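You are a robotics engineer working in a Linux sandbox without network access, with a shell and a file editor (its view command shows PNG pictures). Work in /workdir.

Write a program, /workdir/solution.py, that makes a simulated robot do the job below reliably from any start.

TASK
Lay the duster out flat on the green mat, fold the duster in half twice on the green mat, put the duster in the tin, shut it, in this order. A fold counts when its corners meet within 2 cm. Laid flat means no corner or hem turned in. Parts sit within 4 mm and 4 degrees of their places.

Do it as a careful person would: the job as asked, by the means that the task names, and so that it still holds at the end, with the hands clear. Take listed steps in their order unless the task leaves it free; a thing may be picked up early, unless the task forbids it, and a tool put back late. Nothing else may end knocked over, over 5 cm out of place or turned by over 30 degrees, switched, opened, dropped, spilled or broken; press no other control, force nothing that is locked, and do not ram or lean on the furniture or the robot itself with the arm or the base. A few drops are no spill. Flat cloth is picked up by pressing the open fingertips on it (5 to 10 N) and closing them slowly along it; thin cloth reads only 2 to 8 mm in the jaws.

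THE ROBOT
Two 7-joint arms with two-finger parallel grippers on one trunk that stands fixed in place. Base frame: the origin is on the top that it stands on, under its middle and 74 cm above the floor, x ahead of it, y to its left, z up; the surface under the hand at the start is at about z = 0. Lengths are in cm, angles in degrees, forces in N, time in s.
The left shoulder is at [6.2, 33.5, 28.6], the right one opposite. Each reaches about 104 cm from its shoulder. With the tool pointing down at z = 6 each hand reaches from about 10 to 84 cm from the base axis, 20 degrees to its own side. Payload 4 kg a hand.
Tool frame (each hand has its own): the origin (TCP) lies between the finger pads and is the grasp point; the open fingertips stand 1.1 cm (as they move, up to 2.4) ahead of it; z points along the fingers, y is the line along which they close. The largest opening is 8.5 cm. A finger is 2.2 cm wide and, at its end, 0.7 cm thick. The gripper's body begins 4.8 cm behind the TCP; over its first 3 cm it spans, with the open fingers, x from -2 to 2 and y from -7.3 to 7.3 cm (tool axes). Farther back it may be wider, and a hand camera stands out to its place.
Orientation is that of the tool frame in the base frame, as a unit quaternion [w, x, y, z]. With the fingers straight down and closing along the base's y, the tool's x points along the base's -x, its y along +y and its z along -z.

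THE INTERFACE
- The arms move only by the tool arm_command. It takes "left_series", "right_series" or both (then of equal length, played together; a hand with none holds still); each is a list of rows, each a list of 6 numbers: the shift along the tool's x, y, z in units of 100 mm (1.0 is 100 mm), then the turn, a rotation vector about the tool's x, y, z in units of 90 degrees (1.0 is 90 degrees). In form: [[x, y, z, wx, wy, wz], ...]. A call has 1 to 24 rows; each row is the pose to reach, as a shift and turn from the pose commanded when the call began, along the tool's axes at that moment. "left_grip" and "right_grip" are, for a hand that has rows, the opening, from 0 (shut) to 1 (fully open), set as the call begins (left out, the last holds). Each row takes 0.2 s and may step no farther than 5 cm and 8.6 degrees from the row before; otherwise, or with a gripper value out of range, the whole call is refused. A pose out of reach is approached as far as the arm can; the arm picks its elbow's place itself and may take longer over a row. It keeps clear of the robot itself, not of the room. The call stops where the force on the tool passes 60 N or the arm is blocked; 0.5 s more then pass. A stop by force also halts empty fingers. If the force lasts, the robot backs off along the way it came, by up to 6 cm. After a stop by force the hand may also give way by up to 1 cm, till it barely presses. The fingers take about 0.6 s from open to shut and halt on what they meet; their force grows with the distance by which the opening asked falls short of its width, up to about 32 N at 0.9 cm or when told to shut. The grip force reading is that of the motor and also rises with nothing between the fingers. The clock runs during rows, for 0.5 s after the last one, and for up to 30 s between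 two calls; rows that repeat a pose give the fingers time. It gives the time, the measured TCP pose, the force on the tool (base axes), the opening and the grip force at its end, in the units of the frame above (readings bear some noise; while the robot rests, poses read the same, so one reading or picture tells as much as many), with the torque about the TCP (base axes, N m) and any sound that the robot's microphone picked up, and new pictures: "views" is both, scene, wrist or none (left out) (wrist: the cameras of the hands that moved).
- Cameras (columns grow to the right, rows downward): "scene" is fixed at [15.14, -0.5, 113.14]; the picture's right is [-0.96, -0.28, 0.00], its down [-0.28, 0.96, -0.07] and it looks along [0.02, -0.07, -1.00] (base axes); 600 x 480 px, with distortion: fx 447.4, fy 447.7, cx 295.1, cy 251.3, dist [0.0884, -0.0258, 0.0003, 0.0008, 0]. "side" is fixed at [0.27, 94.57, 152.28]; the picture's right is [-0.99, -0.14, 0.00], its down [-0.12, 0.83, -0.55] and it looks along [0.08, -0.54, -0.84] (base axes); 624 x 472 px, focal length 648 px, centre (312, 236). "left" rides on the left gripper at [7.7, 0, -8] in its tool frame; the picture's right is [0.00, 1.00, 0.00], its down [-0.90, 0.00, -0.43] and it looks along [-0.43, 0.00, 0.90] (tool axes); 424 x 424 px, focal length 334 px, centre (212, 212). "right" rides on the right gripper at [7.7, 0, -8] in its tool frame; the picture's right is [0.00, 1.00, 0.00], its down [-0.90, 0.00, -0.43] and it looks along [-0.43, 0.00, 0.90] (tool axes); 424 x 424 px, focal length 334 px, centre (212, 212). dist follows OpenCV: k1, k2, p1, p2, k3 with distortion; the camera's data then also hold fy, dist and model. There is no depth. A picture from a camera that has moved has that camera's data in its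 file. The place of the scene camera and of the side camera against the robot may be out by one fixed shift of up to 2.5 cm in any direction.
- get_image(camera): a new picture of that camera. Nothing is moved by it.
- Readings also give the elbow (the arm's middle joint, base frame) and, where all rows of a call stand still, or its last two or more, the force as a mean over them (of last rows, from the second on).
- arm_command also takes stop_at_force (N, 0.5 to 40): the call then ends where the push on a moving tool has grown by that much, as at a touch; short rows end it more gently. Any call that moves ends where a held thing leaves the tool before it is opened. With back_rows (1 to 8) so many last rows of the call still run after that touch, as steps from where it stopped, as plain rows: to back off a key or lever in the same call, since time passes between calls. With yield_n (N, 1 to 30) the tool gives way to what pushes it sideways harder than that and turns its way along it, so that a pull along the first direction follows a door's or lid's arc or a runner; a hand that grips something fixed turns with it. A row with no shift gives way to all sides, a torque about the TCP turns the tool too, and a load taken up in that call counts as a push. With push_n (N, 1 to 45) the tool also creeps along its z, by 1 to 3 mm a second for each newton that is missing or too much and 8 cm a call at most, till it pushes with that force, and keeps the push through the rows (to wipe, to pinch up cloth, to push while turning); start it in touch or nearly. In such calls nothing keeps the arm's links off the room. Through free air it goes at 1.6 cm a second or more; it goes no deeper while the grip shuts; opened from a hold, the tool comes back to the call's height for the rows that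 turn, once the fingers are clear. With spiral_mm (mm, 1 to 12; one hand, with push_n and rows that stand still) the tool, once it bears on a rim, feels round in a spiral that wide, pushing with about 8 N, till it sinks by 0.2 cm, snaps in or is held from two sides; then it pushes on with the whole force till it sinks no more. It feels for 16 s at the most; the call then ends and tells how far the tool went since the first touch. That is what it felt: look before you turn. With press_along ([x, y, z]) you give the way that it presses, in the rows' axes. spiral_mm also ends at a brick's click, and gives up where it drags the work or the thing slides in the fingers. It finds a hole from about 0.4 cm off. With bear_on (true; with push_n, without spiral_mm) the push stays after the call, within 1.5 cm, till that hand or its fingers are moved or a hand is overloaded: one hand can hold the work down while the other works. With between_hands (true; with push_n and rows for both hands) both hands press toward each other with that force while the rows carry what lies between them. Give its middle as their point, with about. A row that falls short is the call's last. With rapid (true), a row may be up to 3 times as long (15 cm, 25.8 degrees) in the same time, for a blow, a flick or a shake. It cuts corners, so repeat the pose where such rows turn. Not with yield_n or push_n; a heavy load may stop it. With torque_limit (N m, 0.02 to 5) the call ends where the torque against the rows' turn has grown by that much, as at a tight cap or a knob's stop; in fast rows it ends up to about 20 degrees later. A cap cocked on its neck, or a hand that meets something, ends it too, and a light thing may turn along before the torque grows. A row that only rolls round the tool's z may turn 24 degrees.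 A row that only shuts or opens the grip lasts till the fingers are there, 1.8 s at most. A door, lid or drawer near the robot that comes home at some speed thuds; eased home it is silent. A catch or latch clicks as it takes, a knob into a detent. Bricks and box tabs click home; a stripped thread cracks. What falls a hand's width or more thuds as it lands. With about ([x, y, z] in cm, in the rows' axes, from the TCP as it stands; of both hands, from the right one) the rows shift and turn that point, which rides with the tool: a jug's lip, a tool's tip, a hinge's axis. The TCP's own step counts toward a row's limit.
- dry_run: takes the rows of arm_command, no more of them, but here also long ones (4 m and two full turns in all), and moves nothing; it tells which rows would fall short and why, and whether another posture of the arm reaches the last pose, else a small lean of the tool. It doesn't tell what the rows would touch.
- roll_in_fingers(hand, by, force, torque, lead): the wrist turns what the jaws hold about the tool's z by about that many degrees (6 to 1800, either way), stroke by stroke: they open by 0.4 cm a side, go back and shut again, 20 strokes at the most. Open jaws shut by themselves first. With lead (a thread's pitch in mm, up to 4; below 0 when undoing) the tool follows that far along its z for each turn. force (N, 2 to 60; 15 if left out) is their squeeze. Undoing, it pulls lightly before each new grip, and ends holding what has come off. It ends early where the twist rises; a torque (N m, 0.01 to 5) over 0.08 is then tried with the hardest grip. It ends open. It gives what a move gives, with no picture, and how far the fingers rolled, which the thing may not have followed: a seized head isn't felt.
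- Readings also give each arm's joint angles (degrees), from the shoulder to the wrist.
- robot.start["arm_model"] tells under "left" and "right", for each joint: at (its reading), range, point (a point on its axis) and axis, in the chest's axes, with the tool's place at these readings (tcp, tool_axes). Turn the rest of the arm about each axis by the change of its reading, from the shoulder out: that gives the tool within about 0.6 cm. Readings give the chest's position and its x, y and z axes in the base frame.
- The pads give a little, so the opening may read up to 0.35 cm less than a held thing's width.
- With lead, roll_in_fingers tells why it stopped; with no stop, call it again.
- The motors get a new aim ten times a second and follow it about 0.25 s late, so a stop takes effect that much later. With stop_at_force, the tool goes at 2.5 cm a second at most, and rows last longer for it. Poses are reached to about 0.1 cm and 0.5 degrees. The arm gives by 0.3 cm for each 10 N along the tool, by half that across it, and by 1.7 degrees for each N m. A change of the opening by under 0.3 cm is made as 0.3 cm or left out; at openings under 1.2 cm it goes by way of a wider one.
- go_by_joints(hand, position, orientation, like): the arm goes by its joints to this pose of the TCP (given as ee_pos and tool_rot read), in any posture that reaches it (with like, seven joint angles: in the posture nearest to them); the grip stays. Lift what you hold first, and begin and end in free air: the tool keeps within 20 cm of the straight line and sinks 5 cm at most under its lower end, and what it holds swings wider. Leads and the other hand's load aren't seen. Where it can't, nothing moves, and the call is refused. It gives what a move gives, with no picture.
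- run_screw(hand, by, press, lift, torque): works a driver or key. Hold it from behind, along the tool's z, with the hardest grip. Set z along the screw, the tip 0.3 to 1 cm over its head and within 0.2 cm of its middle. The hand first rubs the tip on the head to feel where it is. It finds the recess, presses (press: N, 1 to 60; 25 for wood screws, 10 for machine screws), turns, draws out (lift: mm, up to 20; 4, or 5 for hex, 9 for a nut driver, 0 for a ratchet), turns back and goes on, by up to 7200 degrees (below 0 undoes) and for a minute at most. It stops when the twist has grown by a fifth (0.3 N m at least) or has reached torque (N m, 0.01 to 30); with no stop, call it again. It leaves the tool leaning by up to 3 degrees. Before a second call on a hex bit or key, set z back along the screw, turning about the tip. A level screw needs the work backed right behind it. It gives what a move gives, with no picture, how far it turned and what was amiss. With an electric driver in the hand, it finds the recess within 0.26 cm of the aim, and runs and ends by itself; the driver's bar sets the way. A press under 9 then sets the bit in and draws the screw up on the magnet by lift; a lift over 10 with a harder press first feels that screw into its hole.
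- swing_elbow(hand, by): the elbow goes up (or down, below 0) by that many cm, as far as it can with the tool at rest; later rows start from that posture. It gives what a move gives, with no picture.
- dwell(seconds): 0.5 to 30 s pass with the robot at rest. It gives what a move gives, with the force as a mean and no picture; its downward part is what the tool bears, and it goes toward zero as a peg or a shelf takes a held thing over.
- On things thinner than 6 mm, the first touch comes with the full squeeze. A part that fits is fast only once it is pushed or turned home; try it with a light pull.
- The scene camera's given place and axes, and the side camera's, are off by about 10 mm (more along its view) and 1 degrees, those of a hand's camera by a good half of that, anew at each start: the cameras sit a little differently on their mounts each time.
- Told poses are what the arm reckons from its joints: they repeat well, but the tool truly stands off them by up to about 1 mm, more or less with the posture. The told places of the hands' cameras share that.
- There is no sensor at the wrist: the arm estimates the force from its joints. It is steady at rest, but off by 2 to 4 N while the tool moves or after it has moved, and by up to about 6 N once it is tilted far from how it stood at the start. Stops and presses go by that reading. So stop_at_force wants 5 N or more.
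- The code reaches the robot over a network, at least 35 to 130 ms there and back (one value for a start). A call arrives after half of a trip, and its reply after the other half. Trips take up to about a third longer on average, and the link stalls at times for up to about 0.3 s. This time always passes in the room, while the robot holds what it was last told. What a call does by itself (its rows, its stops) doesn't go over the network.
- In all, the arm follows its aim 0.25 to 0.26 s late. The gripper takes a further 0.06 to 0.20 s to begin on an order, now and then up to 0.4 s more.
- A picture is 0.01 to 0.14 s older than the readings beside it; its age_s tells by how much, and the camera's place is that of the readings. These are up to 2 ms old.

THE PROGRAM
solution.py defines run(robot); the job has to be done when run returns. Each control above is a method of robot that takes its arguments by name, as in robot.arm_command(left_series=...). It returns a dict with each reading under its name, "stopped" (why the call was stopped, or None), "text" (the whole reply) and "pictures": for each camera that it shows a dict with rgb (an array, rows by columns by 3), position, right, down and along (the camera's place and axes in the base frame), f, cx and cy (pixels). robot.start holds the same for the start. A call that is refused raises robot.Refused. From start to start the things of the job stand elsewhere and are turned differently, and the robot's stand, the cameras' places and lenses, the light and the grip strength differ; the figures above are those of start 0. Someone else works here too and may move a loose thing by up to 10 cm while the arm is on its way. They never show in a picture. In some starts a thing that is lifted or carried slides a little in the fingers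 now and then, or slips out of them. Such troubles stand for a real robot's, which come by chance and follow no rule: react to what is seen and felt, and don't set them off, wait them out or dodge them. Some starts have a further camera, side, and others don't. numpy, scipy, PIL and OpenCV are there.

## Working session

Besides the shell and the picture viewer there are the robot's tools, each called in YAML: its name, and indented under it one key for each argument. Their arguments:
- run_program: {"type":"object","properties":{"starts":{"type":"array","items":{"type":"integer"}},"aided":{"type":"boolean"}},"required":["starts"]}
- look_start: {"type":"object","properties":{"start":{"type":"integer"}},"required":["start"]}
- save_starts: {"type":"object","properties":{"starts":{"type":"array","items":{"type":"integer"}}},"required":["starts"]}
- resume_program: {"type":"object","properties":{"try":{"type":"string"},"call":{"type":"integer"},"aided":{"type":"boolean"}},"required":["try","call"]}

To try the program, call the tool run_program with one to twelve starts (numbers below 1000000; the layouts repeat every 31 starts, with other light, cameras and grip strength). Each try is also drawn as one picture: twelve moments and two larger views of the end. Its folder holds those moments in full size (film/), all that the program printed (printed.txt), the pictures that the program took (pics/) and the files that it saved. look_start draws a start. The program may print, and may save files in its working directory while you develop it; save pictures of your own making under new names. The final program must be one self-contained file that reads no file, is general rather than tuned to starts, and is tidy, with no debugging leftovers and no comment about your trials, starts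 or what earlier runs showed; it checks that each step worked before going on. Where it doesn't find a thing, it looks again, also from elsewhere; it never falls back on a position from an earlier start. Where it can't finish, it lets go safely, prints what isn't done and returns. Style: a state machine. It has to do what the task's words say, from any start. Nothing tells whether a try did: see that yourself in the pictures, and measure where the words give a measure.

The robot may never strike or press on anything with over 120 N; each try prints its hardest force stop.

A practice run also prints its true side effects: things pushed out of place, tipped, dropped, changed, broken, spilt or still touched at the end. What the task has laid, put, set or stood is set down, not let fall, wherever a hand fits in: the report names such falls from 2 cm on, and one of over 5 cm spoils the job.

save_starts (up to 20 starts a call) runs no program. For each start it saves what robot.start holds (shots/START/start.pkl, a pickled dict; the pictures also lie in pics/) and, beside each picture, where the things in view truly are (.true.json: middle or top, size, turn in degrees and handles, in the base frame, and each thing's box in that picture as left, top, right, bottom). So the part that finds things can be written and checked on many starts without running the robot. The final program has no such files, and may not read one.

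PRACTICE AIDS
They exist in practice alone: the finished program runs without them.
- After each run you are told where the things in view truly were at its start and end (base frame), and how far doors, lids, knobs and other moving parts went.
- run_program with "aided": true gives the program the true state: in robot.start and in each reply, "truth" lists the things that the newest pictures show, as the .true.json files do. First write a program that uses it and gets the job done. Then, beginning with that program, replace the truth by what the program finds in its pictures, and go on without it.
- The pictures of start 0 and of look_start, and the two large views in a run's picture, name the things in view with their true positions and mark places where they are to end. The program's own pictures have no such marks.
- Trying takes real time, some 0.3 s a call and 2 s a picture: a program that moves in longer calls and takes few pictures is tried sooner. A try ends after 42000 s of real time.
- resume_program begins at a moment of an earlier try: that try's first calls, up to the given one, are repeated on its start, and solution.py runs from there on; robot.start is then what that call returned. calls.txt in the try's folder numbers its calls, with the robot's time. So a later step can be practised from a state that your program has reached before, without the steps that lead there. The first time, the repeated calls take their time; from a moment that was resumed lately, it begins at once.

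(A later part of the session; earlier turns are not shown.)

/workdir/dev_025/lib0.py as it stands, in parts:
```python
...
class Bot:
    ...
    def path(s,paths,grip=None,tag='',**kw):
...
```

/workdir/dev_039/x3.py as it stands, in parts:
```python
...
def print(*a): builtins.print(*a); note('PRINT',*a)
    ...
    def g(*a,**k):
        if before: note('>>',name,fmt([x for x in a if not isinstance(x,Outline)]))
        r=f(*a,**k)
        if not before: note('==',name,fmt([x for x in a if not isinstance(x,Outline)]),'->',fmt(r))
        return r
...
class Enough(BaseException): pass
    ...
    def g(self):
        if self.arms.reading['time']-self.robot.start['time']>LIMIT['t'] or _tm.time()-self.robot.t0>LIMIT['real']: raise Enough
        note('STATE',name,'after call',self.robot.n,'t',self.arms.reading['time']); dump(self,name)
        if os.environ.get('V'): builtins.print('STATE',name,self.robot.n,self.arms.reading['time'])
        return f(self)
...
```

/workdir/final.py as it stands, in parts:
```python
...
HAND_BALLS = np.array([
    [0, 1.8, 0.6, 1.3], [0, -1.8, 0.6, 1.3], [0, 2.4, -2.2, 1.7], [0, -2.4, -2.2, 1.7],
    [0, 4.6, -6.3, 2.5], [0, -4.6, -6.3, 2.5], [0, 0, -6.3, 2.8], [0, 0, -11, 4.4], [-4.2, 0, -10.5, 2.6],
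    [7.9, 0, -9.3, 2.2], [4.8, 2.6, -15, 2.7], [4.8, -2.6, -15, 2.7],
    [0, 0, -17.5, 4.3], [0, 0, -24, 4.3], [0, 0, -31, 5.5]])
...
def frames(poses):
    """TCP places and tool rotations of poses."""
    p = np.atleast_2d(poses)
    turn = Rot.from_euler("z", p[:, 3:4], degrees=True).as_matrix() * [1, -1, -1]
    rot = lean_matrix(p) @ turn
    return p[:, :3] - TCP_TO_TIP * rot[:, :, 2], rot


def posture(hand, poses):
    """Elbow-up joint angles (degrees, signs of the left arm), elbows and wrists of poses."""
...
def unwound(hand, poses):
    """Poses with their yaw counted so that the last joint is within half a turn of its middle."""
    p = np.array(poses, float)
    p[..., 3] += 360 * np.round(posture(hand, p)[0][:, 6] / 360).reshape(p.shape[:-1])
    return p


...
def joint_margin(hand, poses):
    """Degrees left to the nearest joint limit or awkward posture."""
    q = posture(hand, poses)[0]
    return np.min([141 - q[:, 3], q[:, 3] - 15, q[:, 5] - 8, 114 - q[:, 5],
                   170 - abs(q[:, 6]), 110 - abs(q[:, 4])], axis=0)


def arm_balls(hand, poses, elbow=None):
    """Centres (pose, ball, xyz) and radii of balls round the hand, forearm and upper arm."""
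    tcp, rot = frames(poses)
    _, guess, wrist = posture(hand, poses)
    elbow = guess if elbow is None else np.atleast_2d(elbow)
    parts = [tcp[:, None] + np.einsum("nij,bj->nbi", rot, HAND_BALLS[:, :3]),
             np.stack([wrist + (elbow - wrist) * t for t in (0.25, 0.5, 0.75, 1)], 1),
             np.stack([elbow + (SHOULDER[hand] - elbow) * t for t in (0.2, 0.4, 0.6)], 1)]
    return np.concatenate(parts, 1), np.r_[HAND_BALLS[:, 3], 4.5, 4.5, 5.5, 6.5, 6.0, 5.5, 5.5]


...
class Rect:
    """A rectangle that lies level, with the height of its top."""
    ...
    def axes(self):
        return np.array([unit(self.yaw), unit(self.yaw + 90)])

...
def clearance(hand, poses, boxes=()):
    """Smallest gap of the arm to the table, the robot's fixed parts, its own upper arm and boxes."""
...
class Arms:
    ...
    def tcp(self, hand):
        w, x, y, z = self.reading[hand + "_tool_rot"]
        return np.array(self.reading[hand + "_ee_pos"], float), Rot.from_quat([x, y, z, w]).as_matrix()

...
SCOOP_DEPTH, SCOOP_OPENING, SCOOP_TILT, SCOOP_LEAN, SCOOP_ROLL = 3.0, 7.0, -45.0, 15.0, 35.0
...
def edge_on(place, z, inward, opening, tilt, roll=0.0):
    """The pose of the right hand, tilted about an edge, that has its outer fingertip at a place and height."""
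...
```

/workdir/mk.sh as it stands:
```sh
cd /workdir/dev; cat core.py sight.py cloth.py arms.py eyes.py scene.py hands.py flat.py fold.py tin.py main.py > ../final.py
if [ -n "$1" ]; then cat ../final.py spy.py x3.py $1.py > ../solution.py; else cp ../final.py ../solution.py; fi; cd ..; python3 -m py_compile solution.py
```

```bash
cd /workdir; cat st.py lg.py | head -60; for s in 139 145 125; do echo == $s; grep -E "^STATE|^>> (drag|lay|tug|smooth|place|let_go)|^PRINT|== flaws" runs/040_start$s/log.txt | sed -E 's/== flaws .*->/flaws/' | cut -c1-70 | awk '{printf "%s | ", $0} /^STATE/ {}' | sed 's/STATE/\nSTATE/g' | cut -c1-220 | head -24; done
```

```text
# st.py SIZE COLS run[:from-to] ...: top-down picture at each find_duster, labelled with what followed
from off import *
import pickle,os
size,cols=int(sys.argv[1]),int(sys.argv[2]); cx,cy,reach=map(float,os.environ.get('A','20,14,27').split(',')); ims=[]
for run in sys.argv[3:]:
    lo,hi=0,9999
    if ':' in run: run,r=run.split(':'); lo,hi=map(int,r.split('-'))
    st=pickle.load(open(sorted(glob.glob(f'runs/{run}/state*.pk'))[-1],'rb')); items=[]; n=0; pics=[]; last=None
    for l in open(f'runs/{run}/log.txt'):
        m=re.match(r'(\d+) \w+ t=',l)
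        if m:
            n=int(m[1])
            if "'wrist'" in l: pics.append(n)
        if l.startswith('STATE'): pics=[]
        if l.startswith('== find_duster'): last=[pics[-1],[],re.search(r'Outline\((a\S+)',l)[1]]; items.append(last)
        if last and re.match(r'>> (drag|lay|tug|\w+)|STATE (fold|check|stow|put)|PRINT',l) and l.split()[1] not in('take','trail','stretch','release','let_go','move_tin'): last[1].append(l.split()[1][:8] if l[0]!='P' else '!')
    for n,acts,area in items:
        if not lo<=n<=hi: continue
        d=ld(run,n); r=R0(); r.start=d; a=Arms(r); c=[k for k in d['pictures'] if k in HANDS][0]; p=d['pictures'][c]
        s=Sight(p,st['gains'][c],st['fixes'][c],((),()),a.width(c)); s.rgb=p['rgb']; t={t['name']:t for t in d.get('truth',[])}.get('duster')
        o=Outline([s],(cx,cy) if not t or t['centre'][1]>-8 else t['centre'][:2],reach); o.rim=o.rim[:0]
        ims.append(draw(s,o,t and np.array(t['own_corners']),f"{run[9:]}.{n} {t and t['lies_open']} {area} {' '.join(acts)}",size))
    if os.environ.get('R'):
        while len(ims)%cols: ims.append(0*ims[0])
show(ims,cols)
# compact log: lg.py run from to
import sys,re
L=open(f'/workdir/runs/{sys.argv[1]}/log.txt').read().split('\n');a,b=int(sys.argv[2]),int(sys.argv[3]);n=0;out=''
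for l in L:
    m=re.match(r'(\d+) \w+ t=(\S+) real=\d+ (\{.*?\})(.*)',l)
    if m:
        n=int(m[1])
        if a<=n<=b:
            o=re.sub(r"'views': '\w+',? ?|'position.*\]|[{}']",'',m[3]);o=re.sub(r'(\.\d\d)\d+',r'\1',o).replace('stop_at_force','saf').replace('_grip','')
            rest=re.sub(r"stopped in .*?force on the tool ch[^\[]*",'STOP ',m[4]); rest=re.sub(r"'hardest press.*",'',rest)
            out+=f"\n{n} t{m[2]} {o} "+rest.strip()[:200]
    elif a<=n<=b:
        if re.match(r'    [lr] ',l): out+=' |'+re.sub(r',| q .*','',l.strip()) if len(sys.argv)<5 else ' |'+l.strip().replace(',','')
        elif l.startswith('  margin'): out+=' M'+l.split()[1]
        elif l.startswith('    T'): out+=' '+l.strip().replace(',','') if 'T' in __import__('os').environ else ''
        elif l.startswith('    B'): out+=' '+l.strip().replace(',','')
        else: out+='\n  # '+l[:260]
print(out)
== 139

STATE find_things after call 0 t 0.0 | 
STATE make_room after call 21 t 54.7 | 
STATE make_room after call 30 t 71.5 | 
STATE spread after call 32 t 74.3 | flaws [22.60 3.75] | >> drag [. 0] | 
STATE spread after call 51 t 116.0 | flaws [14.37 2.57] | >> lay [. Pair(c0.1 along-12 {left:Tip([38.6, 9.8] 145 q0.99) right:Ti | PRINT spread: the duster does not come into the fingers | >> let_go [.] | 
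STATE spread after call 96 t 190.4 | flaws [14.25 2.37] | >> lay [. Pair(c1.1 along102 {left:Tip([34.6, 30.1] -139 q0.75) right: | 
STATE spread after call 129 t 251.3 | flaws [5.33 1.17] | >> smooth [. R([26.09, 17.72] 23.5 [27.8, 27.8] t0.0) [Tip([33.4, 30.0 | >> tug [. Tip([33.4, 30.0] 248 q0.00) [2.0, 5.0]] | 
STATE spread after call 140 t 273.9 | flaws [4.45 0.46] | >> smooth [. R([27.15, 18.84] 110.9 [27.8, 27.8] t0.0) [Tip([11.9, 22. | >> tug [. Tip([11.9, 22.2] 336 q0.00) [-4.0, 1.8]] | 
STATE spread after call 150 t 291.3 | flaws [3.64 0.63] | >> smooth [. R([26.49, 18.77] 22.8 [27.8, 27.8] t0.0) [Tip([35.1, 32.6 | >> tug [. Tip([22.7, 28.0] 293 q0.00) [-1.4, 3.3]] | 
STATE spread after call 160 t 307.3 | flaws [4.07 1.20] | >> smooth [. R([26.4, 18.89] 23.4 [27.8, 27.8] t0.0) [Tip([34.7, 32.5] | >> tug [. Tip([34.7, 32.5] 248 q0.00) [1.5, 3.7]] | 
STATE spread after call 170 t 324.4 | flaws [3.67 0.91] | >> smooth [. R([28.24, 21.83] 115.6 [27.8, 27.8] t0.0) [Tip([10.4, 27. | >> tug [. Tip([35.9, 35.8] 611 q0.00) [1.2, 3.4]] | 
STATE spread after call 180 t 340.8 | flaws [3.59 0.85] | >> smooth [. R([29.58, 25.13] 120.5 [27.8, 27.8] t0.0) [Tip([12.0, 27. | >> tug [. Tip([24.0, 34.1] 300 q0.00) [-1.7, 2.8]] | 
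STATE spread after call 190 t 359.9 | flaws [8.03 3.76] | >> lay [. Pair(c0.7 along35 {left:Tip([44.1, 27.7] 169 q0.91) right:Ti | 
STATE spread after call 227 t 433.6 | flaws [4.00 2.02] | >> smooth [. R([24.35, 15.96] 21.8 [27.8, 27.8] t0.0) [Tip([31.9, 34.1 | >> tug [. Tip([38.6, 9.7] 517 q0.00) [3.7, -1.6]] | 
STATE spread after call 238 t 456.2 | flaws [3.95 2.30] | >> smooth [. R([33.42, 12.38] 19.7 [27.8, 27.8] t0.0) [Tip([41.9, 29.8 | >> tug [. Tip([15.9, 20.9] 335 q0.93) [-3.6, 1.7]] | 
STATE spread after call 251 t 481.8 | flaws [3.82 2.18] | >> lay [. Pair(c0.6 along103 {left:Tip([33.0, 34.9] -114 q0.91) right: | PRINT spread: the duster does not come into the fingers | >> let_go [.] | 
STATE spread after call 292 t 549.5 | flaws [4.36 2.35] | >> smooth [. R([25.78, 16.88] 23.0 [27.8, 27.8] t0.0) [Tip([33.2, 34.6 | >> tug [. Tip([7.6, 24.1] 338 q0.95) [-4.0, 1.6]] | 
STATE spread after call 302 t 567.6 | flaws [3.55 2.19] | >> smooth [. R([22.18, 18.13] 22.6 [27.8, 27.8] t0.0) [Tip([29.8, 35.7 | >> tug [. Tip([36.6, 11.9] 518 q0.00) [3.3, -1.4]] | 
STATE spread after call 312 t 587.0 | flaws [3.58 2.27] | >> smooth [. R([25.25, 16.71] 112.3 [27.8, 27.8] t0.0) [Tip([7.2, 24.3 | >> tug [. Tip([7.2, 24.3] 337 q1.00) [-3.3, 1.4]] | 
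STATE spread after call 323 t 610.1 | flaws [3.37 2.14] | >> smooth [. R([22.3, 17.92] 21.9 [27.8, 27.8] t0.0) [Tip([30.4, 35.1] | >> tug [. Tip([36.8, 11.4] 517 q0.00) [3.1, -1.3]] | 
STATE spread after call 333 t 629.9 | flaws [3.57 2.23] | >> smooth [. R([30.07, 14.55] 22.1 [27.8, 27.8] t0.0) [Tip([37.9, 31.9 | >> tug [. Tip([12.0, 22.3] 337 q0.96) [-3.3, 1.4]] | 
STATE spread after call 344 t 651.0 | flaws [3.50 2.12] | >> lay [. Pair(c1.1 along20 {left:Tip([35.2, 33.1] -117 q0.99) right:T | 
STATE spread after call 377 t 710.7 | flaws [3.59 2.16] | >> smooth [. R([24.16, 13.87] 20.0 [27.8, 27.8] t0.0) [Tip([32.8, 30.5 | >> tug [. Tip([38.5, 6.8] 515 q0.00) [3.2, -1.5]] | 
== 145

STATE find_things after call 0 t 0.0 | 
STATE make_room after call 21 t 56.1 | 
STATE make_room after call 30 t 73.6 | 
STATE spread after call 32 t 76.2 | flaws [23.12 2.91] | >> drag [. 0] | 
STATE spread after call 51 t 115.9 | flaws [7.45 1.71] | >> lay [. Pair(c0.1 along23 {left:Tip([43.5, 10.3] 161 q0.94) right:Ti | 
STATE spread after call 87 t 193.5 | flaws [2.59 1.22] | >> smooth [. R([21.46, 13.75] 10.8 [27.8, 27.8] t0.0) [Tip([32.2, 30.0 | >> tug [. Tip([8.6, 25.2] 326 q0.45) [-2.1, 1.4]] | 
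STATE spread after call 99 t 221.3 | flaws [2.71 1.06] | >> smooth [. R([19.81, 14.89] 11.4 [27.8, 27.8] t0.0) [Tip([30.4, 31.2 | >> tug [. Tip([36.1, 4.5] 506 q0.94) [2.2, -1.5]] | 
STATE spread after call 109 t 240.2 | flaws [2.61 1.30] | >> smooth [. R([21.26, 14.2] 102.0 [27.8, 27.8] t0.0) [Tip([8.2, 24.9] | >> tug [. Tip([34.8, 16.8] 552 q0.00) [0.8, 0.2]] | 
STATE spread after call 119 t 257.7 | flaws [1.89 1.11] | >> place [. R([21.42, 14.36] 11.3 [27.8, 27.8] t0.0) [Tip([32.0, 30.7] | >> tug [. Tip([8.3, 26.3] 326 q0.87) [-10.6, -1.8] 8.30] | 
STATE spread after call 129 t 280.1 | flaws [2.89 0.91] | >> smooth [. R([13.74, 16.51] 117.8 [27.8, 27.8] t0.0) [Tip([-1.5, 23. | >> tug [. Tip([4.5, 11.2] 388 q0.00) [-2.9, -1.5]] | 
STATE spread after call 143 t 309.2 | flaws [4.81 0.54] | >> smooth [. R([10.39, 16.15] 114.7 [27.8, 27.8] t0.0) [Tip([-2.6, 22. | >> tug [. Tip([28.9, 9.3] 520 q1.00) [4.5, -1.7]] | 
STATE spread after call 157 t 336.8 | flaws [2.85 1.39] | >> place [. R([14.09, 14.17] 116.8 [27.8, 27.8] t0.0) [Tip([-1.1, 21.3 | >> tug [. Tip([20.1, 32.7] 612 q1.01) [3.6, 1.1] -6.98] | 
STATE spread after call 171 t 371.2 | flaws [2.73 1.49] | >> smooth [. R([14.91, 15.65] 20.1 [27.8, 27.8] t0.0) [Tip([23.2, 33.6 | >> tug [. Tip([-0.4, 23.3] 335 q0.00) [-2.5, 1.1]] | 
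STATE spread after call 186 t 401.1 | flaws [2.96 2.37] | >> smooth [. R([12.64, 16.67] 20.5 [27.8, 27.8] t0.0) [Tip([20.7, 34.3 | >> tug [. Tip([30.5, 8.5] 516 q1.00) [2.7, -1.2]] | 
STATE spread after call 200 t 427.1 | flaws [2.04 2.50] | >> lay [. Pair(c5.1 along111 {left:Tip([22.6, 33.4] -112 q0.99) right: | 
STATE spread after call 239 t 512.1 | flaws [1.13 0.92] | >> place [. R([22.77, 13.45] 16.0 [27.8, 27.8] t0.0) [Tip([31.6, 30.5] | >> tug [. Tip([5.5, 23.3] 331 q0.92) [-7.8, 1.1] 3.67] | 
STATE spread after call 250 t 536.6 | flaws [0.69 0.97] | 
STATE fold_once after call 252 t 540.4 | 
STATE fold_twice after call 279 t 591.4 | 
STATE check_folds after call 312 t 665.6 | 
STATE put_back after call 316 t 682.5 | 
STATE put_back after call 325 t 701.5 | 
STATE stow after call 327 t 704.1 | PRINT ENOUGH | 
== 125

STATE find_things after call 0 t 0.0 | 
STATE make_room after call 21 t 55.4 | 
STATE make_room after call 30 t 72.1 | 
STATE spread after call 32 t 74.7 | flaws [21.35 3.37] | >> drag [. 0] | 
STATE spread after call 51 t 115.1 | flaws [13.98 4.68] | >> lay [. Pair(c0.7 along4 {left:Tip([36.1, 8.8] 147 q0.88) right:Tip( | 
STATE spread after call 86 t 188.9 | flaws [9.04 2.99] | >> lay [. Pair(c0.6 along51 {left:Tip([33.4, 20.1] -179 q0.96) right:T | 
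STATE spread after call 122 t 257.2 | flaws [15.28 3.25] | >> lay [. Pair(c0.6 along55 {left:Tip([38.4, 26.7] -148 q0.97) right:T | 
STATE spread after call 159 t 326.9 | flaws [4.45 1.82] | >> smooth [. R([23.32, 13.6] 106.0 [27.8, 27.8] t0.0) [Tip([10.9, 22.5 | >> tug [. Tip([10.9, 22.5] 331 q0.00) [-3.8, 2.1]] | 
STATE spread after call 174 t 354.7 | flaws [1.76 1.17] | >> place [. R([21.73, 15.15] 103.8 [27.8, 27.8] t0.0) [Tip([7.5, 26.1] | >> tug [. Tip([7.5, 26.1] 329 q0.52) [-9.7, -1.6] 5.22] | 
STATE spread after call 183 t 369.4 | flaws [0.90 0.78] | 
STATE fold_once after call 185 t 373.1 | 
STATE fold_twice after call 212 t 423.3 | 
STATE check_folds after call 245 t 496.8 | 
STATE put_back after call 249 t 511.8 | 
STATE put_back after call 258 t 529.4 | 
STATE stow after call 260 t 532.1 | 
STATE check_tin after call 283 t 575.8 | PRINT START OVER | 
STATE make_room after call 285 t 578.1 | 
STATE make_room after call 294 t 594.3 | 
STATE spread after call 296 t 596.9 | flaws [2.16 2.72] | >> drag [. 1] | 
STATE spread after call 319 t 653.0 | flaws [24.25 4.38] | >> lay [. Pair(c1.5 along6 {left:Tip([36.4, 17.7] 157 q0.91) right:Tip | PRINT ENOUGH | 
```

```bash
cd /workdir; A=20,10,30 python3 st.py 260 6 040_start139:0-400 040_start145:0-252 040_start125:0-186
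```

```text
(no output)
```

View /workdir/m.png

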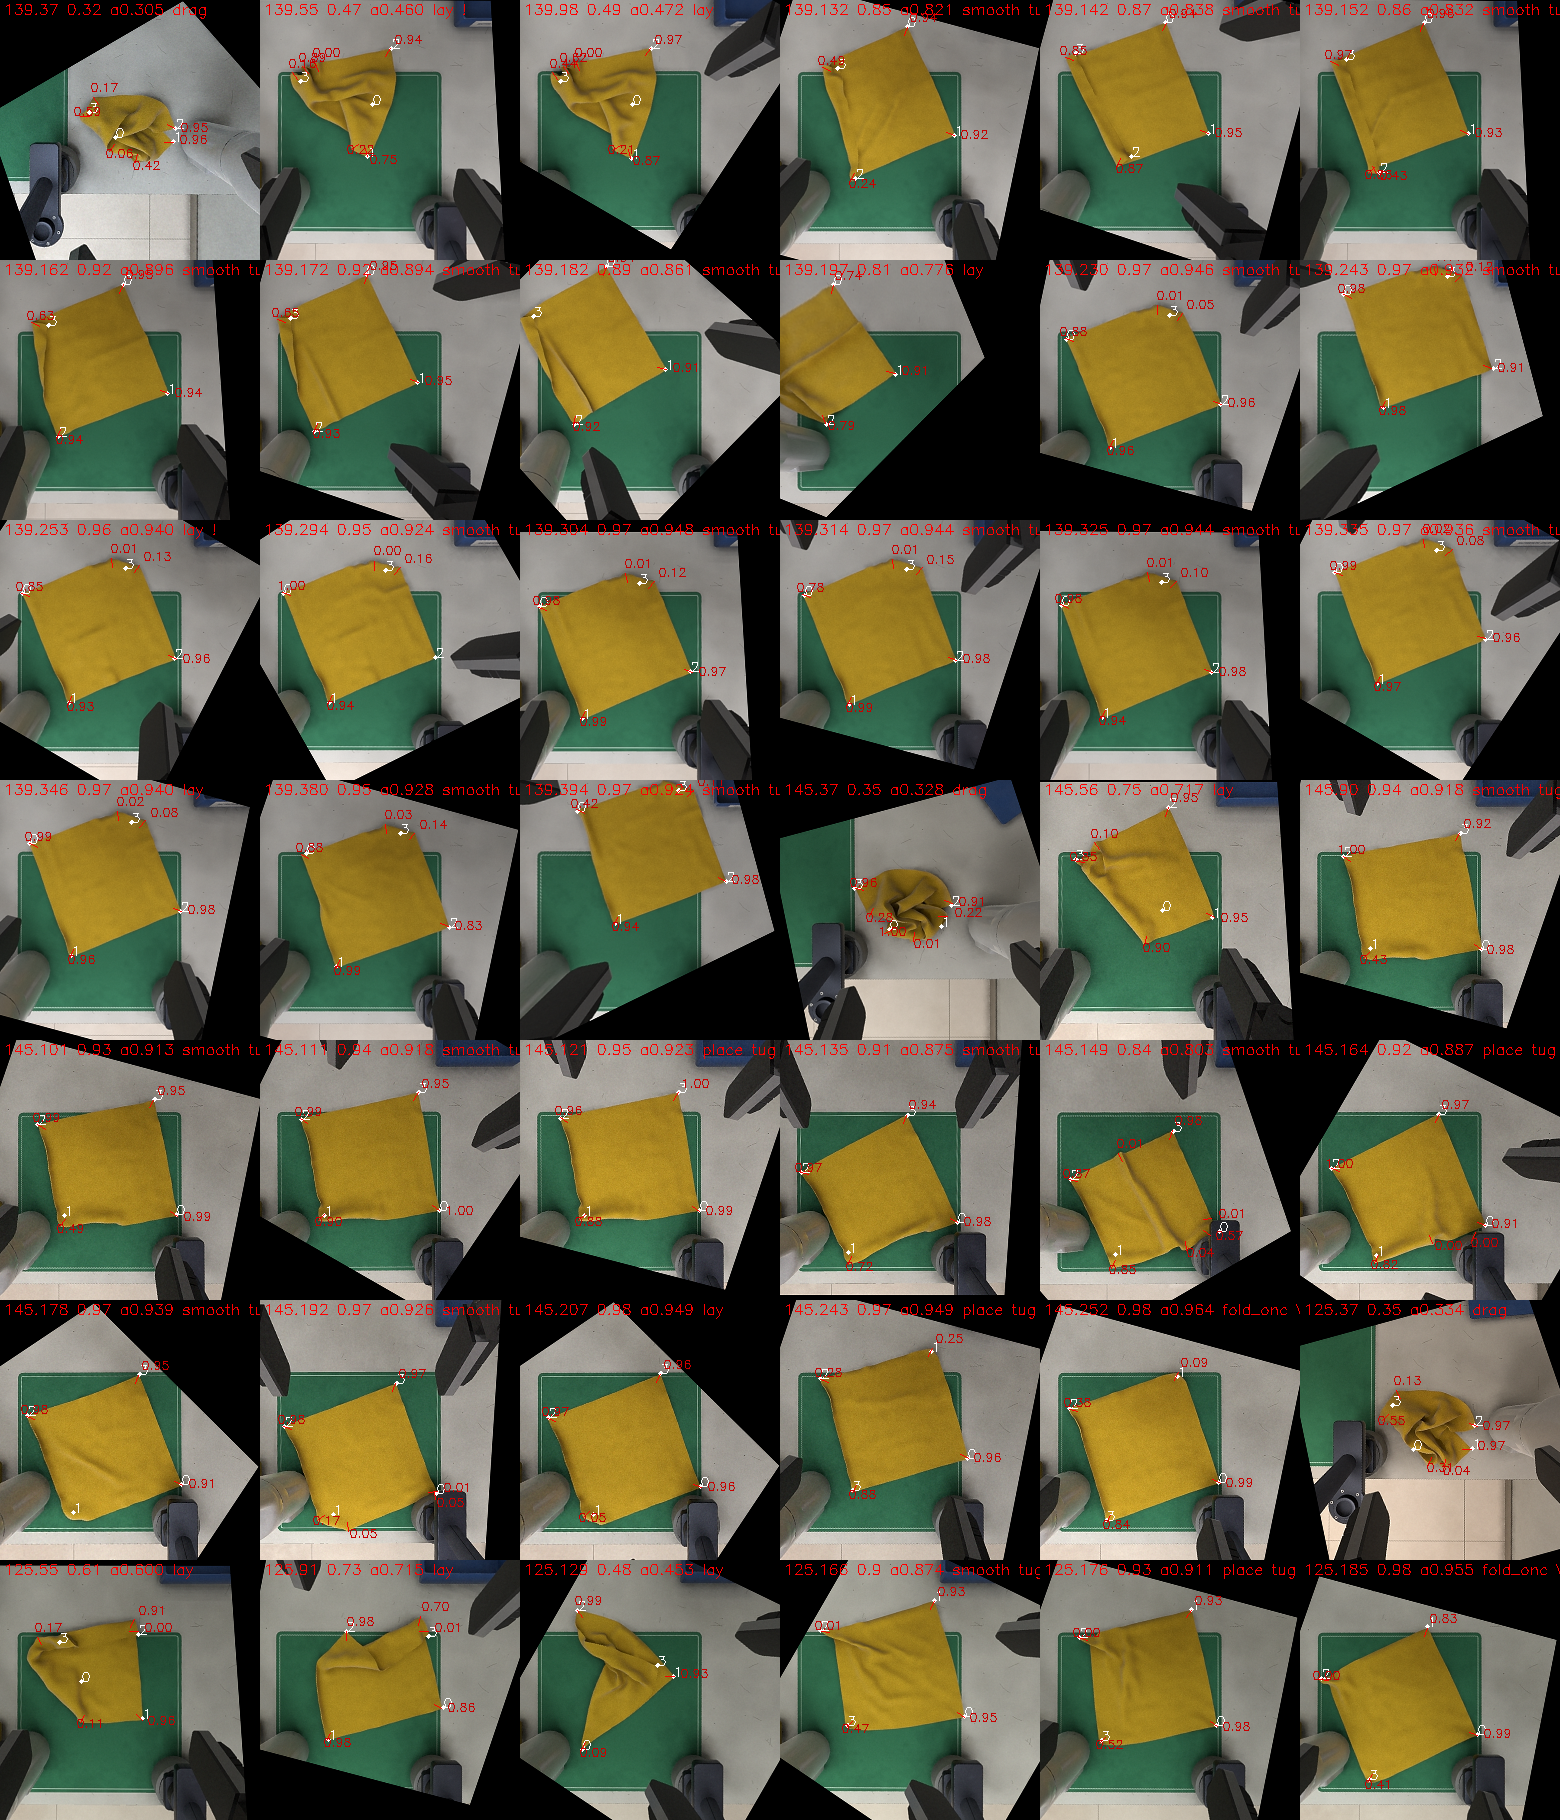

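```bash
cd /workdir; python3 lg.py 040_start139 56 96 | cut -c1-210 | grep -v "^$" | head -64; grep "    T" runs/040_start139/log.txt | awk 'NR%6==0' | cut -c1-130 | tail -12;  grep "    T" runs/040_start145/log.txt | cut -c1-130 | sed -n '12,40p' | awk 'NR%4==0'
```

```text
56 t133.7 right: 0.47  |r [23.22 11.55 13.67] F [-0.6 0.1 1.3] w 4.0 0.0
57 t134.4   |r [23.23 11.55 13.66] F [-0.6 0.0 1.3] w 4.0 0.1 B tin [53.0 -14.0 2.5] -90.0 0 B tin lid [41.6 -40.0 1.8] 34.0 0
  # == hover [. right [18.6, 13.9, 0.3, 152.2, 1.8, -0.9] 4.00] -> Outline(a0.158 open0.57 [Tip([15.7, 18.9] -57 q0.18) Tip([13.8, 15.0] 17 q0.88)])
58 t136.2 right: 0.47  |r [18.8 13.79 3.59] F [0.2 0.2 0.7] w 4.0 0.1
59 t137.6 saf: 5 STOP |r [18.81 13.82 2.92] F [-0.7 0.5 2.4] w 4.0 0.0
60 t138.6 push_n: 7.7  |r [18.84 13.89 2.82] F [-0.8 -0.1 6.7] M [0.1 -0.07 0.03] w 4.03 0.6
61 t140.2 right: np.float64(0.16), push_n: 7.7  |r [18.88 13.95 2.87] F [1.4 1.0 7.7] M [0.05 0.0 -0.03] w 1.44 0.7
62 t146.1 right: 0.05, push_n: 4.7  |r [18.82 13.81 2.81] F [-0.1 0.0 4.1] M [-0.12 0.13 0.0] w 0.49 0.1
63 t147.3 right: 0.0, push_n: 3.7  |r [18.73 13.83 2.73] F [0.7 -1.8 3.4] M [-0.13 0.08 -0.14] w 0.0 33.7
64 t148.1   |r [18.73 13.83 2.73] F [0.7 -1.9 3.4] w 0.0 33.5
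65 t148.8   |r [18.71 13.88 3.3] F [-0.6 0.8 1.1] w 0.0 34.0
  # == pinch [. right [18.7, 13.8, 0.3, 152.2, 1.8, -0.9] 4.00 7.00] -> False
66 t150.2 right: 0.47  |r [18.62 13.89 3.31] F [-0.6 0.7 0.3] w 4.0 0.0 M5.1
67 t152.2   |r [18.88 13.77 8.58] F [-0.8 -0.4 0.9] w 4.0 0.1
68 t153.5   |r [18.88 13.73 18.35] F [0.0 0.1 1.1] w 4.0 0.0
69 t157.4 hand: right,   |r [23.22 11.46 18.26] F [-0.9 0.1 1.1] w 4.0 0.1
70 t158.4 right: 0.47  |r [23.22 11.46 13.7] F [-0.4 -0.3 1.4] w 4.0 0.1
71 t159.2   |r [23.2 11.44 13.73] F [-0.2 -0.4 1.4] w 4.0 0.0 B tin [53.0 -14.0 2.5] -90.0 0 B tin lid [41.6 -40.0 1.8] 34.0 0
  # == hover [. right [18.7, 13.8, 0.3, 152.2, 1.8, -0.9] 4.00] -> Outline(a0.163 open0.57 [Tip([15.4, 18.7] -53 q0.17) Tip([13.6, 14.6] 19 q0.98)])
72 t161.0 right: 0.47  |r [18.88 13.39 3.53] F [-0.3 -0.9 1.3] w 4.0 0.0
73 t162.3 saf: 5 STOP |r [18.94 13.4 2.89] F [-0.3 0.5 3.2] w 4.0 0.0
74 t163.3 push_n: 9.3  |r [18.93 13.5 2.79] F [0.5 -0.9 7.8] M [0.03 0.01 -0.05] w 4.0 0.5
75 t164.7 right: np.float64(0.16), push_n: 9.3  |r [18.88 13.6 2.79] F [-0.3 0.7 9.9] M [-0.16 -0.07 0.04] w 1.44 0.1
76 t166.2 right: 0.05, push_n: 5.3  |r [18.76 13.36 2.79] F [-1.5 -2.3 7.0] M [-0.19 0.07 0.02] w 0.49 1.6
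77 t167.4 right: 0.0, push_n: 4.3  |r [18.76 13.41 2.77] F [-0.2 -1.5 3.9] M [-0.05 -0.02 0.03] w 0.0 33.7
78 t168.2   |r [18.76 13.41 2.77] F [-0.2 -1.5 3.9] w 0.0 33.7
79 t169.0   |r [18.74 13.43 3.29] F [0.0 -0.4 0.6] w 0.0 33.7
  # == pinch [. right [18.7, 13.5, 0.3, 152.2, 1.8, -0.9] 4.00 8.00] -> False
80 t170.3 right: 0.47  |r [18.74 13.45 3.29] F [0.1 -0.4 0.6] w 4.0 0.1 M5.1
81 t172.3   |r [18.53 13.34 8.65] F [-1.0 0.4 0.9] w 4.0 0.1
82 t173.3 right: 0.47  |r [22.89 10.94 13.67] F [-0.2 0.2 1.8] w 4.0 0.0
83 t174.1   |r [22.9 10.96 13.62] F [-1.0 0.2 1.5] w 4.0 0.1 B tin [53.0 -14.0 2.5] -90.0 0 B tin lid [41.6 -40.0 1.8] 34.0 0
  # == hover [. right [18.5, 13.4, 0.3, 152.2, 1.8, -0.9] 4.00] -> Outline(a0.160 open0.57 [Tip([15.4, 18.5] -53 q0.13) Tip([13.4, 14.3] 18 q0.94)])
84 t175.9 right: 0.47  |r [18.96 13.23 3.59] F [1.0 -1.2 1.7] w 4.0 0.1
85 t177.3 saf: 5 STOP |r [19.01 13.29 2.89] F [0.2 -0.7 3.0] w 4.0 0.1
86 t178.3 push_n: 10.7  |r [19.07 13.43 2.77] F [0.2 -1.0 7.6] M [0.14 0.04 -0.12] w 4.03 0.4
87 t180.0 right: np.float64(0.16), push_n: 10.7  |r [19.14 13.59 2.82] F [0.8 0.5 11.9] M [0.13 -0.06 0.01] w 1.24 1.6
88 t181.4 right: 0.05, push_n: 5.7  |r [19.02 13.36 2.79] F [0.3 0.8 5.6] M [-0.17 0.03 -0.05] w 0.49 0.3
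89 t182.6 right: 0.0, push_n: 4.7  |r [18.92 13.32 2.77] F [1.0 -1.0 4.7] M [-0.13 -0.07 0.02] w 0.0 33.4
90 t183.3   |r [18.92 13.32 2.77] F [1.1 -1.0 4.9] w 0.0 33.9
91 t184.1   |r [18.8 13.34 3.17] F [-0.7 1.0 1.0] w 0.0 33.5
  # == pinch [. right [18.9, 13.3, 0.3, 152.2, 1.8, -0.9] 4.00 9.00] -> False
92 t185.5 right: 0.47  |r [18.81 13.35 3.17] F [-0.7 0.9 1.0] w 4.0 0.1 M5.1
93 t187.5   |r [18.37 13.02 8.72] F [-0.3 0.7 1.0] w 4.0 0.0
  # PRINT spread: the duster does not come into the fingers
  # >> let_go [.]
94 t188.3 left: 0.34  |l [19.98 61.93 28.34] F [-1.3 -1.0 -0.4] w 2.95 0.1
95 t189.0 right: 0.47  |r [18.35 13.03 8.66] F [-0.3 0.7 0.9] w 4.0 0.1
96 t190.4   |r [18.44 12.98 18.67] F [0.8 -0.3 1.1] w 4.0 0.0
  # STATE spread after call 96 t 190.4 M5.1
    T [[43.9, 10.5, 0.1], [18.7, -0.3, 0.3], [8.8, 22.6, 2.5], [34.2, 26.6, 1.1]] top 2.5 open 0.85 
    T [[44.4, 11.5, 0.1], [19.2, 1.2, 0.3], [9.2, 26.5, 0.5], [34.9, 28.8, 1.4]] top 2.2 open 0.92 
    T [[44.4, 27.7, 0.1], [23.6, 13.2, 0.3], [12.1, 29.3, 0.3], [31.5, 41.9, 1.9]] top 2.6 open 0.81 
    T [[42.2, -6.7, 27.7], [16.7, -13.4, 29.6], [18.9, -12.5, 4.8], [39.0, -6.0, 6.2]] top 31.3 open 0.12 
    T [[31.7, 33.9, 0.6], [6.7, 23.6, 1.2], [16.5, -1.7, 0.7], [37.2, 10.0, 0.1]] top 1.6 open 0.97 
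    T [[33.1, 34.5, 0.8], [7.8, 23.9, 1.2], [17.9, -0.4, 0.7], [38.7, 11.2, 0.1]] top 1.6 open 0.96 
    T [[32.5, 34.4, 0.8], [7.4, 24.0, 1.2], [17.6, -0.6, 0.9], [38.5, 10.8, 0.1]] top 1.6 open 0.97 
    T [[35.2, 33.1, 0.8], [9.4, 23.5, 1.2], [19.6, -1.6, 0.7], [40.2, 9.7, 0.1]] top 1.5 open 0.97 
    T [[33.0, 27.5, 1.6], [7.6, 20.1, 2.2], [15.2, -5.7, 0.5], [37.6, 4.2, 0.1]] top 3.4 open 0.92 
    T [[42.7, 26.6, 0.7], [16.8, 17.8, 1.0], [26.5, -7.7, 0.6], [47.5, 3.3, 0.1]] top 1.3 open 0.97 
    T [[29.3, 32.8, 0.9], [4.8, 21.9, 1.0], [16.5, -1.0, 1.4], [36.9, 10.1, 0.1]] top 2.5 open 0.91 
    T [[38.7, 6.4, 0.5], [14.4, -0.7, 0.3], [6.3, 23.7, 1.6], [32.0, 22.8, 1.3]] top 2.1 open 0.81 
    T [[19.9, 11.6, 0.3], [18.3, 0.2, 1.5], [43.7, 10.2, 0.1], [31.5, 31.7, 0.4]] top 2.7 open 0.75 
    T [[20.6, -3.9, 8.8], [16.7, 1.9, 34.7], [39.6, 3.0, 33.5], [39.3, 1.8, 9.0]] top 35.9 open 0.12 
    T [[10.9, -2.0, 0.8], [11.0, 23.1, 0.3], [32.3, 29.8, 0.6], [37.7, 2.9, 0.4]] top 1.8 open 0.95 
    T [[9.6, -0.8, 0.8], [9.5, 25.0, 0.3], [30.5, 31.2, 0.8], [36.2, 4.4, 0.2]] top 2.0 open 0.93 
    T [[10.6, -1.4, 0.8], [9.5, 25.0, 0.3], [31.9, 30.5, 0.8], [37.8, 3.3, 0.2]] top 2.5 open 0.95 
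    T [[7.9, -1.1, 0.7], [1.0, 24.2, 0.3], [19.4, 35.0, 0.8], [32.6, 10.6, 0.4]] top 2.1 open 0.91 
    T [[5.8, -1.4, 0.5], [0.5, 22.5, 0.7], [17.8, 32.9, 0.8], [28.9, 9.2, 0.4]] top 3.2 open 0.84 
```

```bash
cd /workdir; grep -E "^== pinch" runs/040_start139/log.txt | cut -c1-120; echo; for r in 036 037 038 039 040; do for d in runs/${r}_start*; do echo -n "$(grep -E '^== pinch' $d/log.txt | awk '{o=$(NF-3); if ($(NF-3) ~ /\]/) o=$(NF-4); printf "%s", ($NF=="True"? "." : "[" $(NF-3) "/" $(NF-2))}') "; done; echo; done; python3 lg.py 040_start139 254 292 | grep -E "hover|pinch|take" | cut -c1-200
```

```text
== pinch [. left [11.6, -7.4, 0.3, -94.3, -0.1, -2.0] 3.60 7.50] -> True
== pinch [. right [18.7, 13.8, 0.3, 152.2, 1.8, -0.9] 4.00 7.00] -> False
== pinch [. right [18.7, 13.5, 0.3, 152.2, 1.8, -0.9] 4.00 8.00] -> False
== pinch [. right [18.9, 13.3, 0.3, 152.2, 1.8, -0.9] 4.00 9.00] -> False
== pinch [. right [36.3, 11.5, 0.4, 113.6, 1.6, -3.7] 3.60 7.50] -> True
== pinch [. left [32.3, 28.2, 0.4, 89.6, 0.0, 4.0] 3.60 7.50] -> True
== pinch [. right [27.1, 17.0, 0.3, 214.9, 1.6, 1.1] 4.00 7.00] -> True
== pinch [. left [39.4, 25.9, 0.3, 34.3, -1.7, -1.1] 4.00 7.00] -> True
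== pinch [. right [37.0, 9.5, 0.3, 115.1, -0.8, 1.8] 3.60 7.50] -> False
== pinch [. right [36.7, 9.8, 0.3, 115.1, -0.8, 1.8] 3.60 8.50] -> False
== pinch [. right [36.4, 9.9, 0.3, 115.1, -0.8, 1.8] 3.60 9.50] -> False
== pinch [. right [14.0, 24.1, 0.5, 10.7, 7.9, 1.5] 4.00 7.00] -> True
== pinch [. left [30.0, 30.9, 0.4, 18.1, 3.8, 1.2] 4.00 7.00] -> True
== pinch [. right [19.7, 1.8, 0.3, 18.8, 1.9, 0.6] 4.00 7.00] -> True
== pinch [. left [35.7, 12.7, 0.3, 32.0, -1.7, -1.1] 3.60 7.50] -> True

......[pinch/->. ........... .....[pinch/->.... ....... .....[pinch/->.... .......... ......[pinch/->. ........ .....[pinch/->.... ......[pinch/->. .....[6.50/None][7.50/None].[pinch/->. [7.50/None].....[6/179.18][7/179.18][8/179.18].[pinch/->. 
....... [7.50/None].....[pinch/->[pinch/->.... ......[pinch/->.[pinch/-> ........... ..[7.50/None]..... ......[pinch/->.. ........... .....[pinch/->.... .....[6/179.21][7/179.21][8/179.21].[pinch/->.[pinch/->. ....... ......[pinch/->. [7.50/None]......[pinch/->. 
....... .......[==/pinch [7.50/None]....... [7.50/None][8.50/None].......[7.50/180.97][8.50/180.97][9.50/180.97] ....... .......[==/pinch ...... ....... .....[7.50/179.67][8.50/179.67][9.50/179.67] ....... [7.50/None].....[7.50/181.55].. ...... 
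....... ....... [3.60/7.50]....... [3.60/7.50][3.60/8.50]............[pinch/-> .......[pinch/-> .......[pinch/-> ....... .........[pinch/-> ....... ........[pinch/-> ....... [3.60/7.50].......[pinch/-> 
.............. ....... ....... ....... ....... .[4.00/7.00][4.00/8.00][4.00/9.00]....[3.60/7.50][3.60/8.50][3.60/9.50].... .......... ....... ....... [3.60/7.50]....... .......... ....... 
  # == hover [. right [36.9, 9.6, 0.3, 115.1, -0.8, 1.8] 3.60] -> Outline(a0.134 open0.49 [Tip([39.4, 7.7] 142 q0.14) Tip([41.0, 14.1] -172 q0.01)])
  # == pinch [. right [37.0, 9.5, 0.3, 115.1, -0.8, 1.8] 3.60 7.50] -> False
  # == hover [. right [37.0, 9.5, 0.3, 115.1, -0.8, 1.8] 3.60] -> Outline(a0.127 open0.49 [Tip([39.3, 7.8] 143 q0.14)])
  # == pinch [. right [36.7, 9.8, 0.3, 115.1, -0.8, 1.8] 3.60 8.50] -> False
  # == hover [. right [36.9, 9.6, 0.3, 115.1, -0.8, 1.8] 3.60] -> Outline(a0.127 open0.49 [Tip([39.2, 7.8] 143 q0.15)])
  # == pinch [. right [36.4, 9.9, 0.3, 115.1, -0.8, 1.8] 3.60 9.50] -> False
```

```bash
cd /workdir; sh mk.sh; cat > k5.py <<'E'
import sys; sys.path.insert(0,'/workdir')
from final import *
np.set_printoptions(precision=1,suppress=True,linewidth=160)
shape=Rect((24.7,15),90,(27.8,14.1)); way,side=shape.axes(); corner=np.array([31.75,1.2])
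def reaching(aside, depth, z=1.3, opening=SCOOP_OPENING, tilt=SCOOP_TILT, roll=0): return edge_on(corner + depth * way + aside * side, z, shape.yaw, opening, tilt, roll)
def L(depth,aside,z,lx,ly,yaw): return unwound('left',np.r_[corner + depth * way + aside * side, z, yaw, lx,ly])
# thinner balls for shut left fingers
def balls(l):
    c,r=arm_balls('left',l); tcp,rot=frames(l); B=HAND_BALLS.copy(); B[:2,1]=[.4,-.4]; B[:2,3]=1.15; B[2:4,1]=[1.6,-1.6]
    c[:,:len(B)]=tcp[:,None]+np.einsum('nij,bj->nbi',rot,B[:,:3]); r=r.copy(); r[:len(B)]=B[:,3]; return c,r
def gap(r,l):
    (a,ra),(b,rb)=arm_balls('right',r),balls(l); g=np.linalg.norm(a[0,:,None]-b[0,None],axis=-1)-ra[:,None]-rb; i,k=np.unravel_index(g.argmin(),g.shape); return f'{g.min():.1f}({i},{k})/{joint_margin("left",l)[0]:.0f}'
print('old',gap(reaching(4.8,3,roll=35),L(3.5,3.3,7,23,23,90)),gap(reaching(7.4,3,roll=17),L(3.1,2.5,5.2,23,23,90)),gap(reaching(10,3),L(2.4,1.8,2.6,23,23,90)))
for yaw in (0,180):
  for lx,ly in ((23,23),(15,30),(25,30),(30,20),(20,35)):
    print(yaw,lx,ly,*[gap(reaching(e,d,roll=35),L(3.9,2.2,H,lx,ly,yaw)) for H in (5.5,6.5) for e,d in ((4.8,3),(4.8,3.5),(5.5,3.5))],'|',gap(reaching(7.4,3.5,roll=17),L(3.3,1.7,4.4,lx,ly,yaw)),gap(reaching(10,3.5),L(2.8,1.2,2.4,lx,ly,yaw)), clearance('left',L(2.8,1.2,2.4,lx,ly,yaw)))
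w=reaching(4.8,-13,9,tilt=-12,roll=35)
for yaw in (0,180): print('wait',gap(w,L(1.1,1,.5,0,-3,yaw)),gap(w,L(1.1,1,11.5,0,-3,yaw)),gap(w,L(1.1,6,11.5,0,-3,yaw)),posture('left',L(1.1,1,.5,0,-3,yaw))[0])
E
python3 k5.py
```

```text
old 0.5(9,4)/23 0.8(9,6)/24 0.9(5,5)/26
0 23 23 -2.6(9,4)/24 -2.9(9,4)/24 -3.1(9,4)/24 -1.9(9,4)/24 -2.0(9,4)/24 -2.2(9,4)/24 | -2.5(9,4)/25 -1.5(9,4)/26 [4.6]
0 15 30 -0.9(9,4)/14 -1.3(9,4)/14 -1.6(9,4)/14 -0.4(9,4)/14 -0.7(9,4)/14 -1.0(9,4)/14 | -1.3(9,4)/15 -0.9(9,4)/16 [4.3]
0 25 30 -1.9(9,4)/23 -2.3(9,4)/23 -2.4(9,4)/23 -1.3(9,4)/23 -1.7(9,4)/23 -1.7(9,4)/23 | -1.8(9,4)/24 -0.6(9,4)/25 [4.]
0 30 20 -3.6(9,4)/32 -3.8(9,4)/32 -3.5(9,4)/32 -2.7(9,4)/32 -2.9(9,4)/32 -2.7(9,4)/32 | -2.8(9,4)/33 -1.3(9,4)/34 [4.6]
0 20 35 -0.8(9,4)/16 -1.2(9,4)/16 -1.4(9,4)/16 -0.3(9,4)/17 -0.7(9,4)/17 -0.9(9,4)/17 | -1.0(9,4)/18 -0.2(9,4)/19 [3.8]
180 23 23 -2.6(9,5)/2 -2.9(9,5)/2 -3.1(9,5)/2 -1.9(9,5)/1 -2.0(9,5)/1 -2.2(9,5)/1 | -2.5(9,5)/3 -1.5(9,5)/5 [4.6]
180 15 30 -0.9(9,5)/14 -1.3(9,5)/14 -1.6(9,5)/14 -0.4(9,5)/14 -0.7(9,5)/14 -1.0(9,5)/14 | -1.3(9,5)/15 -0.9(9,5)/16 [4.3]
180 25 30 -1.9(9,5)/14 -2.3(9,5)/14 -2.4(9,5)/14 -1.3(9,5)/13 -1.7(9,5)/13 -1.7(9,5)/13 | -1.8(9,5)/15 -0.6(9,5)/17 [4.]
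180 30 20 -3.6(9,5)/-5 -3.8(9,5)/-5 -3.5(9,5)/-5 -2.7(9,5)/-6 -2.9(9,5)/-6 -2.7(9,5)/-6 | -2.8(9,5)/-5 -1.3(9,5)/-4 [4.6]
180 20 35 -0.8(9,5)/16 -1.2(9,5)/16 -1.4(9,5)/16 -0.3(9,5)/17 -0.7(9,5)/17 -0.9(9,5)/17 | -1.0(9,5)/18 -0.2(9,5)/19 [3.8]
wait 1.0(9,10)/22 0.3(9,4)/33 -0.3(5,4)/27 [[ 52.7  38.3   0.  113.9   3.6  30.2 -55.8]]
wait 1.1(5,11)/22 0.3(9,5)/33 -0.3(5,5)/27 [[ 52.7  38.3   0.  113.9   3.6  30.2 124.2]]
```

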